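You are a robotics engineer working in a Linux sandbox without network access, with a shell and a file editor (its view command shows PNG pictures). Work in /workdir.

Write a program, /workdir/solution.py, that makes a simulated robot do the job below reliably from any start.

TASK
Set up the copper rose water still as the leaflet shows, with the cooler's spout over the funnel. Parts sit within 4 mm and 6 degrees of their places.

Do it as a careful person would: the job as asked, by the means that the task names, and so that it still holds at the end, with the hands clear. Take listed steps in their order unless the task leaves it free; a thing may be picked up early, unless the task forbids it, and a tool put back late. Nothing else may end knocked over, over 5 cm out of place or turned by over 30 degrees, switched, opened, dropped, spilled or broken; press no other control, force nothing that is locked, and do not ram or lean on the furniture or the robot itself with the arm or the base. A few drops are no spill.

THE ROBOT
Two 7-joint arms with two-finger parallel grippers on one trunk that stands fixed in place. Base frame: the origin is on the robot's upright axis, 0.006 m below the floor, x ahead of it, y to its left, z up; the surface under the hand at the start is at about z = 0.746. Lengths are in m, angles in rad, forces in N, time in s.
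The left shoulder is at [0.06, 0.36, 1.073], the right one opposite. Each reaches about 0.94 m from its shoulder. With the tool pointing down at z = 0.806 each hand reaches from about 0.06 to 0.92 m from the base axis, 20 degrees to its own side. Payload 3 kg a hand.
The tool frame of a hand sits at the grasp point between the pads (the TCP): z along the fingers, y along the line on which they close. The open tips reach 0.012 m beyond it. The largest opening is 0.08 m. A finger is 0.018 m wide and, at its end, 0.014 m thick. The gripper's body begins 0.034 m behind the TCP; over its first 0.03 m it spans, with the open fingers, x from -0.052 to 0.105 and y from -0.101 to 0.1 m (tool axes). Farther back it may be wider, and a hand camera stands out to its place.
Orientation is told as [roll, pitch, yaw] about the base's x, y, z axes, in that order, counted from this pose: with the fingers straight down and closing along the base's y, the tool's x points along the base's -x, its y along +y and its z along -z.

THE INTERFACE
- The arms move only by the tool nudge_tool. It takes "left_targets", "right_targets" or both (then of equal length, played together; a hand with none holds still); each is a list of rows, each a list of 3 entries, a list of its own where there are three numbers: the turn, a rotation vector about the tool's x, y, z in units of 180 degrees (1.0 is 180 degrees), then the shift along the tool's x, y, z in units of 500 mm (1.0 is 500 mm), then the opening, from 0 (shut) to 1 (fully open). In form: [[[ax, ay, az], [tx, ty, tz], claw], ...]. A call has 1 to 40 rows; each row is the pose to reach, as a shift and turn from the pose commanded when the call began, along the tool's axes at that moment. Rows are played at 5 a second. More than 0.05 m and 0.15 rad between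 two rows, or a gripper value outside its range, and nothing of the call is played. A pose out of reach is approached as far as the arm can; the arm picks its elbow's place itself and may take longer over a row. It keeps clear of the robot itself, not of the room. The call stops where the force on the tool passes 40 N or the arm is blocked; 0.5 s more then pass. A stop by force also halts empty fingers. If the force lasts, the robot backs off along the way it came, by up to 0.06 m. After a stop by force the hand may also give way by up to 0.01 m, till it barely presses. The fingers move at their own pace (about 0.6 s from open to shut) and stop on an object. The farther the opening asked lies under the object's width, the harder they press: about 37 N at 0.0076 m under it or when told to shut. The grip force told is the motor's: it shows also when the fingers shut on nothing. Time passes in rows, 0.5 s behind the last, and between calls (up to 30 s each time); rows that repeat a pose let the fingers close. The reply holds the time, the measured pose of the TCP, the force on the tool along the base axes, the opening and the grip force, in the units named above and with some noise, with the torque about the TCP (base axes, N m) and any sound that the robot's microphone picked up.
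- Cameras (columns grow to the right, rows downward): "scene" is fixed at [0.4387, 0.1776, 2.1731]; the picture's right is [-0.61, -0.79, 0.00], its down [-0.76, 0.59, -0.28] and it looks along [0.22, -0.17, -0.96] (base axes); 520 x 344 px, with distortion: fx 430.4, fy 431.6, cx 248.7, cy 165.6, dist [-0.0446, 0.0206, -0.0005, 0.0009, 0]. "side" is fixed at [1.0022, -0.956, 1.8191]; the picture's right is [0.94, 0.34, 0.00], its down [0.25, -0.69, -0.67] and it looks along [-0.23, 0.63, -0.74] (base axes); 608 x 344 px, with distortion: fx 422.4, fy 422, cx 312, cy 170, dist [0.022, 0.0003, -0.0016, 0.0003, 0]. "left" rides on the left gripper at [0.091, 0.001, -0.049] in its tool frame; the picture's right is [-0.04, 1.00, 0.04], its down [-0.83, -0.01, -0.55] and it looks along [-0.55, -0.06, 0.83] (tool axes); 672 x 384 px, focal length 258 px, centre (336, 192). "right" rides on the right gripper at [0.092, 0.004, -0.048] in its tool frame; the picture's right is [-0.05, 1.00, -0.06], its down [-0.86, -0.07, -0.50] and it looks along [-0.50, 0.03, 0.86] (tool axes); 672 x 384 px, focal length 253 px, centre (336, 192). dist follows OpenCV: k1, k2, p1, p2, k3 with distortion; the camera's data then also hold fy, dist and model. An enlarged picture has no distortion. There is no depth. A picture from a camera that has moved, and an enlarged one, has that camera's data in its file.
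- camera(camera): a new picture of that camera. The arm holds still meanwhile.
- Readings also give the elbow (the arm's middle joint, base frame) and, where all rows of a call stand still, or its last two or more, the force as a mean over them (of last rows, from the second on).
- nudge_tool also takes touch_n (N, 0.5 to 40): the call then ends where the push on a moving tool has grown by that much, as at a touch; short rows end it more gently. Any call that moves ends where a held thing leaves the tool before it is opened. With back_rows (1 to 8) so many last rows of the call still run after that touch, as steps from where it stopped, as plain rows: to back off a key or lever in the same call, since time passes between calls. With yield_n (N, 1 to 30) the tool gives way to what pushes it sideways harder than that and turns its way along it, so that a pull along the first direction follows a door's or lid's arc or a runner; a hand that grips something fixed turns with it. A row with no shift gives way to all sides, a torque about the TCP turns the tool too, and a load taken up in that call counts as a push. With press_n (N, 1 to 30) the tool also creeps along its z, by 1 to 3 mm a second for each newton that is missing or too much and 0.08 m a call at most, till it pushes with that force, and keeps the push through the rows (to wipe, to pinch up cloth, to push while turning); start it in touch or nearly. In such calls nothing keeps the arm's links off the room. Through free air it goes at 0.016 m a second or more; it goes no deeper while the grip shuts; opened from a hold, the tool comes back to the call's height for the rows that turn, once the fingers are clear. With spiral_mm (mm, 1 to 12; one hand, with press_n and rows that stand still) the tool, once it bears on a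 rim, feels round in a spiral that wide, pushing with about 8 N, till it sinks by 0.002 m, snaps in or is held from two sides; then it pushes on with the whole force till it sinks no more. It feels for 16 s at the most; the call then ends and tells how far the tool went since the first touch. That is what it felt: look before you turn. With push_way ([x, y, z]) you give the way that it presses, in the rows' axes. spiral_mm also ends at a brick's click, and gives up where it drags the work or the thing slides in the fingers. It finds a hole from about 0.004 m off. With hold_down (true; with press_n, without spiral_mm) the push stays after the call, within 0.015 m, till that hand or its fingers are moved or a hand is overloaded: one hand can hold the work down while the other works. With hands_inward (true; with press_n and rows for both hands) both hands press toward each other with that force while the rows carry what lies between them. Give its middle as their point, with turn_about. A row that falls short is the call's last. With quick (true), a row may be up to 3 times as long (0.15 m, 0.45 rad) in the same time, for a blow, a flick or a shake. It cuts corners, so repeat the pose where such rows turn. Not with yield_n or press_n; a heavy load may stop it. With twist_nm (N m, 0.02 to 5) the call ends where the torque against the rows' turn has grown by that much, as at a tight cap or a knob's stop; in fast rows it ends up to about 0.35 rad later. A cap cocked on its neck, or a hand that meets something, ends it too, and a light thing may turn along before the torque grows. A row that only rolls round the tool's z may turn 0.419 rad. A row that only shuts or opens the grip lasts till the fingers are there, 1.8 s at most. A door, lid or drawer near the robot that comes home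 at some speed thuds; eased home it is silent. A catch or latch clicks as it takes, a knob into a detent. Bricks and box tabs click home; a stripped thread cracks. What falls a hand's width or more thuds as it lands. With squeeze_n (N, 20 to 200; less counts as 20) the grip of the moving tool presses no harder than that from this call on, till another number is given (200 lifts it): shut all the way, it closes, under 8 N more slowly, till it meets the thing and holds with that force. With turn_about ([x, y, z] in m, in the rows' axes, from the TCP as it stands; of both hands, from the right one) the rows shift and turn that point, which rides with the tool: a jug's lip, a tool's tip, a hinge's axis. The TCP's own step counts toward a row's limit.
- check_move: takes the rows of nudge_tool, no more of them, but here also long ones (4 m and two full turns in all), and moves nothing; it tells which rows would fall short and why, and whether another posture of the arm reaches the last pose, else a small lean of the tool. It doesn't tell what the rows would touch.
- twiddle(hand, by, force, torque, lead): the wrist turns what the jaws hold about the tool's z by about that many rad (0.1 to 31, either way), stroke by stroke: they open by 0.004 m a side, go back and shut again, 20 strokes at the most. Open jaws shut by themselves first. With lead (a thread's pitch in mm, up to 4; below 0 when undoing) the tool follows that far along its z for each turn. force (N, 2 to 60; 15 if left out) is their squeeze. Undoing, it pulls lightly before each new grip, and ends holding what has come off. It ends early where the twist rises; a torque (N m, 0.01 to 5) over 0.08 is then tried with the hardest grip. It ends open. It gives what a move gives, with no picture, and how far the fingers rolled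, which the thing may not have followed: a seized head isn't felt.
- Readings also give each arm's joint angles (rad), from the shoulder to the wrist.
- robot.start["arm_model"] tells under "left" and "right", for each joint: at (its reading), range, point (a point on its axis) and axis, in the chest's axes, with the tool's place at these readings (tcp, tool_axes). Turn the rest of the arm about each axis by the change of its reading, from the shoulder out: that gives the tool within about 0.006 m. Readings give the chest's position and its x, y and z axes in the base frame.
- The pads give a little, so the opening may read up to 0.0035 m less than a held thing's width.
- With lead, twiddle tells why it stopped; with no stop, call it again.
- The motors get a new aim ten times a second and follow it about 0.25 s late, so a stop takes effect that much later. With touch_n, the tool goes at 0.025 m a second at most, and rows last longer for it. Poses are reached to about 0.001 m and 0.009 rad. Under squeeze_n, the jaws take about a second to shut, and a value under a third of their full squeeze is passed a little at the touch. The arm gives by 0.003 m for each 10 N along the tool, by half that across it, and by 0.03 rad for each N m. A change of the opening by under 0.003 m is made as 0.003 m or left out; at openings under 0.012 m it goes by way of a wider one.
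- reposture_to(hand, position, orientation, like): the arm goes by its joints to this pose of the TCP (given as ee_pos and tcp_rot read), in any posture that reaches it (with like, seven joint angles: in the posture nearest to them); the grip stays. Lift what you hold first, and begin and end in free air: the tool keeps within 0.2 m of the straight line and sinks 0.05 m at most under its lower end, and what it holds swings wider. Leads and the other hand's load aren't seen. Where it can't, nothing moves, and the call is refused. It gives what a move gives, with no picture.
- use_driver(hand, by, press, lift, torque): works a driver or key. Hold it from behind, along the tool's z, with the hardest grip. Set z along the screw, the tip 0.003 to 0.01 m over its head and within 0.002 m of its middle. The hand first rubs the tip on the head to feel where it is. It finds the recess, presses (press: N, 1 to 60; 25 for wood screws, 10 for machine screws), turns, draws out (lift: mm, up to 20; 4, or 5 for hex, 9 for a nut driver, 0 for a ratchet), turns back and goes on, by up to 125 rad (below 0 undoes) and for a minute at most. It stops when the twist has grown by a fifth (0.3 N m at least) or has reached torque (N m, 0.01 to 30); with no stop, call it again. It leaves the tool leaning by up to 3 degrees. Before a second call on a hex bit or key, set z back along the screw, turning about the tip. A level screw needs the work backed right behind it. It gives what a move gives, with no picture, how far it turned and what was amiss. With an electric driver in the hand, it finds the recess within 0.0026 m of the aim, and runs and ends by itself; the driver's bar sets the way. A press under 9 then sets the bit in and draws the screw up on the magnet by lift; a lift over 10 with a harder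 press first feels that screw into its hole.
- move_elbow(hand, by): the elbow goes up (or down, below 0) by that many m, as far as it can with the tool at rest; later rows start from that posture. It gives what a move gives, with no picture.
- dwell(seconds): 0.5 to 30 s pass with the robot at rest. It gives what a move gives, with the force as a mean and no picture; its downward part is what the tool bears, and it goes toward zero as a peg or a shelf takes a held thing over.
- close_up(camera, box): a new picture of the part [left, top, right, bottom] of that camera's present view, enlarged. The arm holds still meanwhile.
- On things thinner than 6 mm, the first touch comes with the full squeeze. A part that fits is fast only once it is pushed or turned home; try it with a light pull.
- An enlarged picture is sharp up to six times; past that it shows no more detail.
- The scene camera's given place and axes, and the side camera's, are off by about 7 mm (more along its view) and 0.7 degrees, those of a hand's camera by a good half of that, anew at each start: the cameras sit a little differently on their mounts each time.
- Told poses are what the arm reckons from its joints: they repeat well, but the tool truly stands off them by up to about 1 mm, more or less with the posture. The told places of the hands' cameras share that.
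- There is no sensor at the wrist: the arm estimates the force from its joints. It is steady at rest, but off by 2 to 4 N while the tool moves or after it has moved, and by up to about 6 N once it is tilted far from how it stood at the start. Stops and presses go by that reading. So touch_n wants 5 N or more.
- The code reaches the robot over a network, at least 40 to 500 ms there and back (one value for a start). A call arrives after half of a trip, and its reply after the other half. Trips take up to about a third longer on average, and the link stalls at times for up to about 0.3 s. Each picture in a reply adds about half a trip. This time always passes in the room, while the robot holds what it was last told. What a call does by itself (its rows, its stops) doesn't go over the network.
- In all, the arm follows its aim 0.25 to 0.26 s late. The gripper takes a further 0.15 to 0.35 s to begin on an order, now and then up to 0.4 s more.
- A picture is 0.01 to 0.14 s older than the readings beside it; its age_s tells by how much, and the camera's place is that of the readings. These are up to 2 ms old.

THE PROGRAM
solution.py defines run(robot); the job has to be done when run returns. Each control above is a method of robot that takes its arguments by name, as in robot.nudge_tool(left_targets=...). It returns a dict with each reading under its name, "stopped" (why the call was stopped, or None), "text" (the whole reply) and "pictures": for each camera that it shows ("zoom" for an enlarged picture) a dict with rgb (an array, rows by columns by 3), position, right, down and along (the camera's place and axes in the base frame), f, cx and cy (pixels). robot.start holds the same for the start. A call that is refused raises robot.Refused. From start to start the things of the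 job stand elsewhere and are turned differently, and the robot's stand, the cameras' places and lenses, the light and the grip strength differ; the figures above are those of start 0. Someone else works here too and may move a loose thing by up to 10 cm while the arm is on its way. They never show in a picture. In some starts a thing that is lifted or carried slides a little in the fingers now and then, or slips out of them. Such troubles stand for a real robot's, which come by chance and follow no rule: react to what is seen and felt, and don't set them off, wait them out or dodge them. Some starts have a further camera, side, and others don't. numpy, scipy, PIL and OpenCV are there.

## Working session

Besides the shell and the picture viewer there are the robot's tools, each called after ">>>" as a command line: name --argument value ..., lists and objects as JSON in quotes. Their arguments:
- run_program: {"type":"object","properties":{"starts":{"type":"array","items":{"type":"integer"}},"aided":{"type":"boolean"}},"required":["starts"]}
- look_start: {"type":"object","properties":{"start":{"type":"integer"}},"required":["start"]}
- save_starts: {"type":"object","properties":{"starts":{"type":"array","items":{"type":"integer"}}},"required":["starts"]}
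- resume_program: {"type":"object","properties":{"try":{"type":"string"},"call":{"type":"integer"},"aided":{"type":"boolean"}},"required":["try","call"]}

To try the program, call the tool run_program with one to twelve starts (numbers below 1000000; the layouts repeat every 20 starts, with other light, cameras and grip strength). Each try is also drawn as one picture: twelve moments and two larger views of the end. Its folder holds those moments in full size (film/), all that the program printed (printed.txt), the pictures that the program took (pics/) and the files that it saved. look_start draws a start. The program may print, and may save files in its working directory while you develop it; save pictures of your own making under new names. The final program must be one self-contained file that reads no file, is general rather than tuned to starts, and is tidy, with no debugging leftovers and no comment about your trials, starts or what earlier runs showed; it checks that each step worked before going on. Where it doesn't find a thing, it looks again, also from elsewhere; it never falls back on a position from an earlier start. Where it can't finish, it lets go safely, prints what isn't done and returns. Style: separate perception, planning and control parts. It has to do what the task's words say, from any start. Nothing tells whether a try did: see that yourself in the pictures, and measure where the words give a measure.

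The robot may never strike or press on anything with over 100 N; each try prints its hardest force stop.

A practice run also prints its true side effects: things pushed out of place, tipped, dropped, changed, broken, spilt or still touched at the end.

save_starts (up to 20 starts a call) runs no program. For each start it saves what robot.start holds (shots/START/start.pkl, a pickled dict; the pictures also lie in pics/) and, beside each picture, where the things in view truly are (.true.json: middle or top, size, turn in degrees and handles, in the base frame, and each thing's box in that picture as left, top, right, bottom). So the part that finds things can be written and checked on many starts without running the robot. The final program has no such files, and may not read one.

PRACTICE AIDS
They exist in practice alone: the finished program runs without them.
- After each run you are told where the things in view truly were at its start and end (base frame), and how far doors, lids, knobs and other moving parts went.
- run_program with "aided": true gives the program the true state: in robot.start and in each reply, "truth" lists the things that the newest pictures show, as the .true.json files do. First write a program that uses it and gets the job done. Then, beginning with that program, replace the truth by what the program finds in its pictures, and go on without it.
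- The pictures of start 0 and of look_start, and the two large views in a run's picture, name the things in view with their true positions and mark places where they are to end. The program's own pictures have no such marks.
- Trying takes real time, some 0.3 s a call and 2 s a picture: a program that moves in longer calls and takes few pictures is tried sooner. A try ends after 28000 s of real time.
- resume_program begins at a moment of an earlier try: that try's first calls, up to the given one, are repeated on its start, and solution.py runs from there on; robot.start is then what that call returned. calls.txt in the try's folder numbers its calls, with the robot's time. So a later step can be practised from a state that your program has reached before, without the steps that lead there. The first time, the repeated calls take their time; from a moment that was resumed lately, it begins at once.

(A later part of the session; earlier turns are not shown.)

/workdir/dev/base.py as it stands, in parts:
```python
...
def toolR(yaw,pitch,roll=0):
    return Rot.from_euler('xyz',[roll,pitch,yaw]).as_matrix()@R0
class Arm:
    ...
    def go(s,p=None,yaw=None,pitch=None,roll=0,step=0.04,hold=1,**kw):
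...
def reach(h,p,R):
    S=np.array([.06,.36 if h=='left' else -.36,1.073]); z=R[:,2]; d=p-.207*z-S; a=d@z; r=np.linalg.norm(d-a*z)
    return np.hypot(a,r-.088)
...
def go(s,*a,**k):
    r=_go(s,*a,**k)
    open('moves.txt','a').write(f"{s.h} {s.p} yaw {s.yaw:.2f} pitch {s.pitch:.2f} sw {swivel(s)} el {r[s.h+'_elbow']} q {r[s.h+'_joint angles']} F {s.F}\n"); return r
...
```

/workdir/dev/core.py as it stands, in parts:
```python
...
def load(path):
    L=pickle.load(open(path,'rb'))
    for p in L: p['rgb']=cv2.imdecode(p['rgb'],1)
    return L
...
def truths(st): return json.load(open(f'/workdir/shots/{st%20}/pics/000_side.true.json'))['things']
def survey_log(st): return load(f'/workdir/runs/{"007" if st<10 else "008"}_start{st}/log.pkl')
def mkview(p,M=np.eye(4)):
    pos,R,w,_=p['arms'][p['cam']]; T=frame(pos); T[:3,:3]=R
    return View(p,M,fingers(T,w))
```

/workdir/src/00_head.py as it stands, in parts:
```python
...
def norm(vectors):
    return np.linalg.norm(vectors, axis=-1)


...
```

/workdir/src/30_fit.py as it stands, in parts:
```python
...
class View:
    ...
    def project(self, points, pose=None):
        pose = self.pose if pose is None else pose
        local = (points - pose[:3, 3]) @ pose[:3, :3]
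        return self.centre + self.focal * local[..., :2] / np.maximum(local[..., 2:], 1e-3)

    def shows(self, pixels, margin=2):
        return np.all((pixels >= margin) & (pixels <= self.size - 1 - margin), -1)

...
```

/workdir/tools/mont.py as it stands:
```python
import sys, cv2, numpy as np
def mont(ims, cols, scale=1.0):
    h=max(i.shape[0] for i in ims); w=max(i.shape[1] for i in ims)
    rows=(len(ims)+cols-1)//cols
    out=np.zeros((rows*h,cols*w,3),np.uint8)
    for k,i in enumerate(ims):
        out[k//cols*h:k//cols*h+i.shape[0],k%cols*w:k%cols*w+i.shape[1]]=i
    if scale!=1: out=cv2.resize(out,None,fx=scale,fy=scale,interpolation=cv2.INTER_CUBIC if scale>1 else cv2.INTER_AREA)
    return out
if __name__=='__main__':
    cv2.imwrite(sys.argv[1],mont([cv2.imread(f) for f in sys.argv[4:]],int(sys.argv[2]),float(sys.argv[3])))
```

View /workdir/pics/m.png

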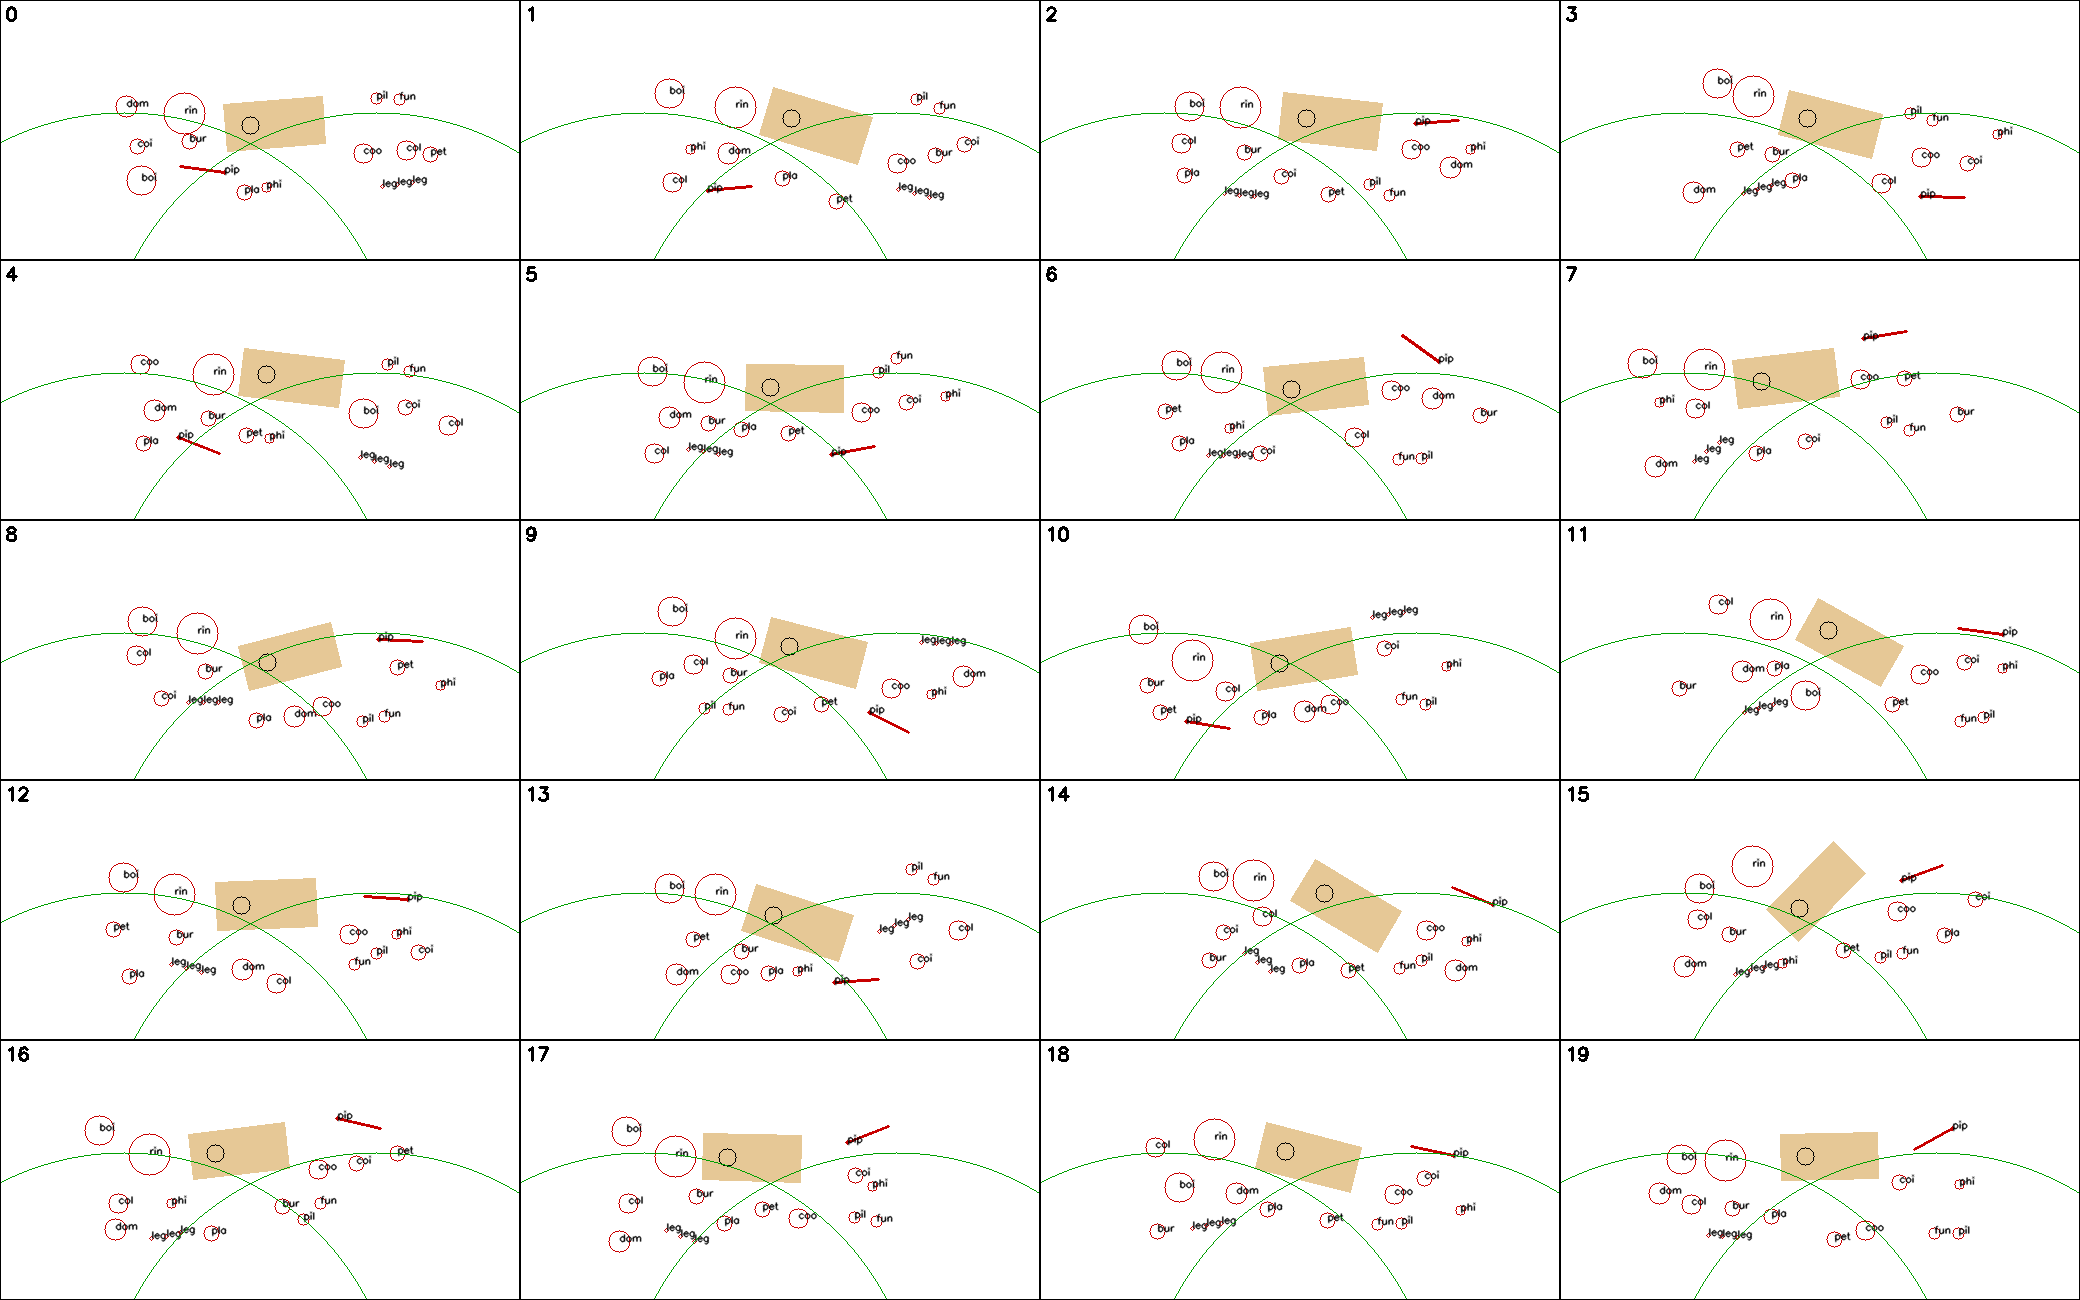

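```bash
cd /workdir && cat > dev/crop.py <<'E'
from core import *
B=pickle.load(open('dev/boards.pkl','rb'))
ims=[]
for st in (0,5,15,17,3,11):
    L=survey_log(st); V=[mkview(p,B[st,p['cam']][0]) for p in L if p['tag']=='full']
    t=[t for t in truths(st) if t['name']==('petal sieve' if st!=11 else 'tripod leg')][0]; n=0
    for v in V:
        u=v.project(np.array(t['centre']))
        if v.shows(u,32) and n<8:
            u=u.astype(int); ims.append(v.rgb[u[1]-32:u[1]+32,u[0]-32:u[0]+32,::-1]); n+=1
    ims+=[np.zeros((64,64,3),np.uint8)]*(8-n)
cv2.imwrite('pics/m.png',mont(ims,8,2.5)); print(t)
E
python dev/crop.py
cat > solution.py <<'E'
import sys; sys.path.insert(0,'/workdir/dev')
from base import *
def run(robot):
    A={h:Arm(robot,h) for h in('left','right')}; l,r=A['left'],A['right']
    l.go([0.42,0.33,1.08]); r.go([0.42,-0.33,1.08])
    a=r
    a.go([0.74,-0.45,1.0],3.0,0.5,hold=3)
    for x in np.arange(0.90,0.96,0.005):
        p=np.array([x,-0.45,0.98]); R=toolR(3.0,0.5)
        row=[[(Rot.from_matrix(a.R.T@R).as_rotvec()/np.pi).tolist(),(a.R.T@(p-a.p)/0.5).tolist(),1]]
        c=robot.check_move(right_targets=row); t0=a.r['t']
        a.go(p,3.0,0.5,hold=4)
        print(round(reach('right',p,R),4),c.get('right hand would fall short'),((a.p-p)*1e3).round(1),a.F,a.r['right_joint angles'][3],round(a.r['t']-t0,1))
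        if np.linalg.norm(a.p-p)>0.004: break
E
```

```text
{'name': 'tripod leg', 'centre': [0.615, 0.188, 0.779], 'size': [0.011, 0.011, 0.089], 'yaw': 167.0, 'tilt': 0, 'foot_top_z': [0.735, 0.824], 'box': [208, 141, 216, 166]}
```

View /workdir/pics/m.png

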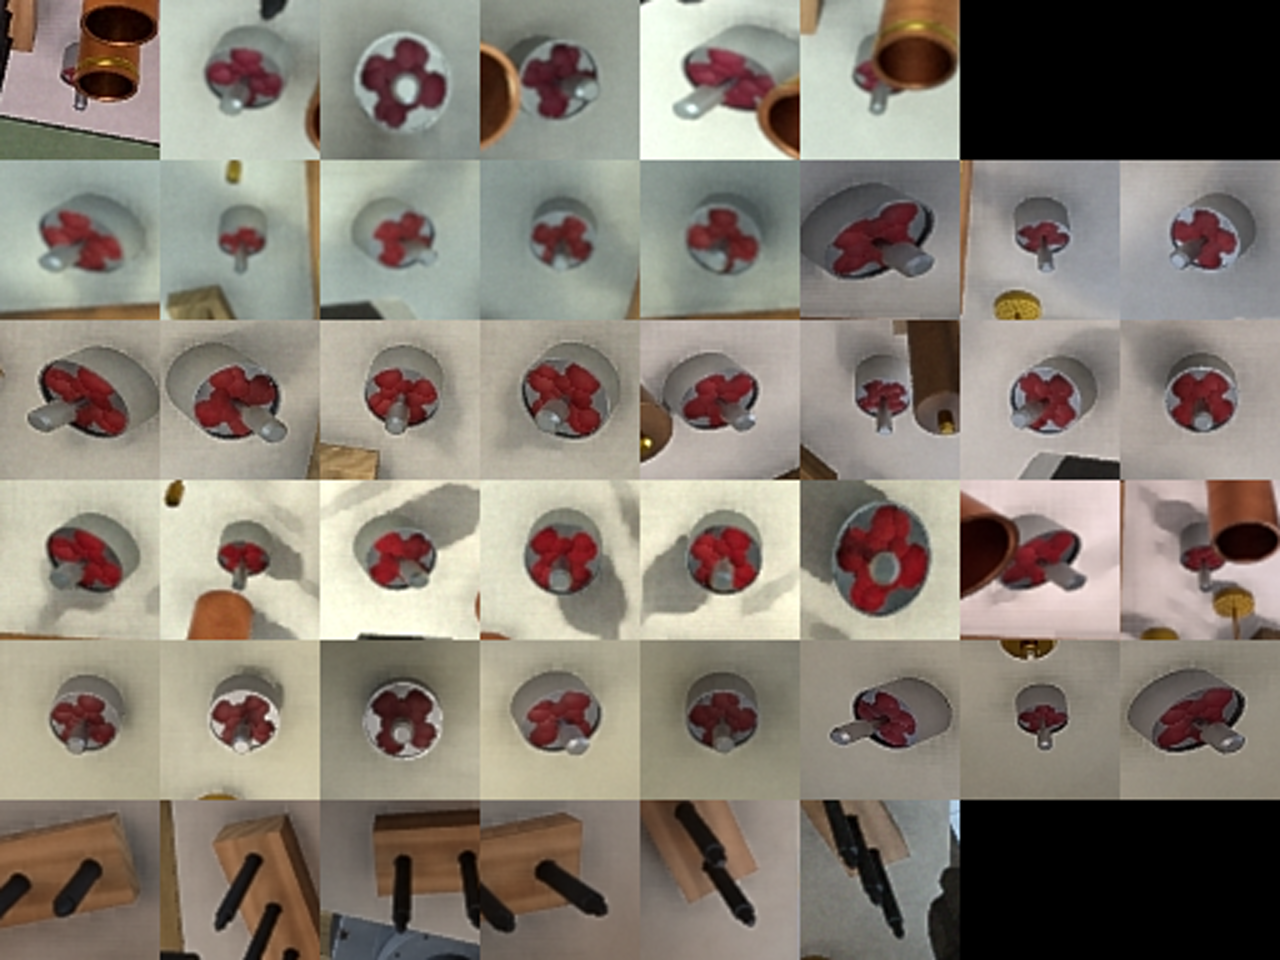

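>>> run_program --starts '[0]' --aided true

```text
start 0: the program ran to its end; ended at 34 s after 28 calls; force stops 0; side effects: none; picture: runs/011_start0/film.png
truly, at the start (base frame, m): spirit burner middle [0.76, 0.174, 0.765], turned -102.0 degrees; tripod leg middle [0.642, -0.464, 0.795], turned 47.0 degrees; tripod leg middle [0.637, -0.421, 0.795], turned 1.0 degrees; tripod leg middle [0.632, -0.378, 0.795], turned 81.0 degrees; tripod ring middle [0.849, 0.186, 0.751], turned -103.0 degrees; copper boiler middle [0.648, 0.309, 0.781], turned -113.0 degrees; sieve plate middle [0.615, 0.015, 0.781], turned -78.0 degrees; copper column middle [0.735, -0.446, 0.776], turned -85.0 degrees; petal sieve middle [0.722, -0.515, 0.772], turned -88.0 degrees; copper dome middle [0.861, 0.352, 0.777], turned -122.0 degrees; wooden pillar middle [0.883, -0.361, 0.812], turned 39.0 degrees; blue phial middle [0.63, -0.048, 0.776], turned -104.0 degrees; small funnel middle [0.881, -0.428, 0.774], turned -59.0 degrees; copper cooler middle [0.726, -0.342, 0.782], turned -85.0 degrees; cooling coil middle [0.745, 0.322, 0.787], turned -112.0 degrees; swan neck pipe middle [0.68, 0.136, 0.798], turned 83.0 degrees
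truly, at the end (base frame, m): spirit burner middle [0.76, 0.174, 0.765], turned -102.0 degrees; tripod leg middle [0.642, -0.464, 0.795], turned 47.0 degrees; tripod leg middle [0.637, -0.421, 0.795], turned 1.0 degrees; tripod leg middle [0.632, -0.378, 0.795], turned 81.0 degrees; tripod ring middle [0.849, 0.186, 0.751], turned -103.0 degrees; copper boiler middle [0.648, 0.309, 0.781], turned -113.0 degrees; sieve plate middle [0.615, 0.015, 0.781], turned -78.0 degrees; copper column middle [0.735, -0.446, 0.776], turned -85.0 degrees; petal sieve middle [0.722, -0.515, 0.772], turned -88.0 degrees; copper dome middle [0.861, 0.352, 0.777], turned -122.0 degrees; wooden pillar middle [0.883, -0.361, 0.812], turned 39.0 degrees; blue phial middle [0.63, -0.048, 0.776], turned -104.0 degrees; small funnel middle [0.881, -0.428, 0.774], turned -59.0 degrees; copper cooler middle [0.726, -0.342, 0.782], turned -85.0 degrees; cooling coil middle [0.745, 0.322, 0.787], turned -112.0 degrees; swan neck pipe middle [0.68, 0.136, 0.798], turned 83.0 degrees
0.67 None [-0.4  0.5 -0.1] [-0.1 -0.1  2.3] 1.216 2.7
0.675 None [-0.3  0.   0.2] [-0.4  0.5  2.2] 1.178 2.0
0.6799 None [0.4 0.2 0.4] [0.  0.2 1.4] 1.133 2.0
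0.6849 None [ 0.3 -0.2 -0.1] [-1.   0.   2.1] 1.091 2.0
0.6899 None [-0.6  0.2 -0.2] [0.6 0.4 2.5] 1.045 1.9
0.6948 None [-0.3 -0.2  0.3] [-0.1  0.7  2.1] 0.988 1.9
0.6998 None [ 0.2 -0.1 -0.1] [-1.7  0.5  2.5] 0.935 1.9
0.7047 None [-0.2  0.4 -0.1] [-0.6  0.1  2.2] 0.873 1.9
0.7097 None [ 0.5  0.2 -0.5] [ 0.9 -0.8  1.2] 0.787 1.8
0.7147 None [-0.5 -0.4 -0.1] [-0.6 -0.9  0.6] 0.705 1.9
0.7196 None [-1.  -0.1  0.3] [-1.1  0.5  1.7] 0.389 2.1
SHORT right [ 0.949  -0.4501  0.9804] [ 0.955 -0.45   0.98   3.     0.5    0.   ]
0.7246 row 1 (row 1: the arm is stretched; short by 0.007 m and 0.0 rad; no clear posture reaches the last pose from here) [-6.  -0.1  0.4] [-1.   0.3  1.7] 0.389 1.0
```

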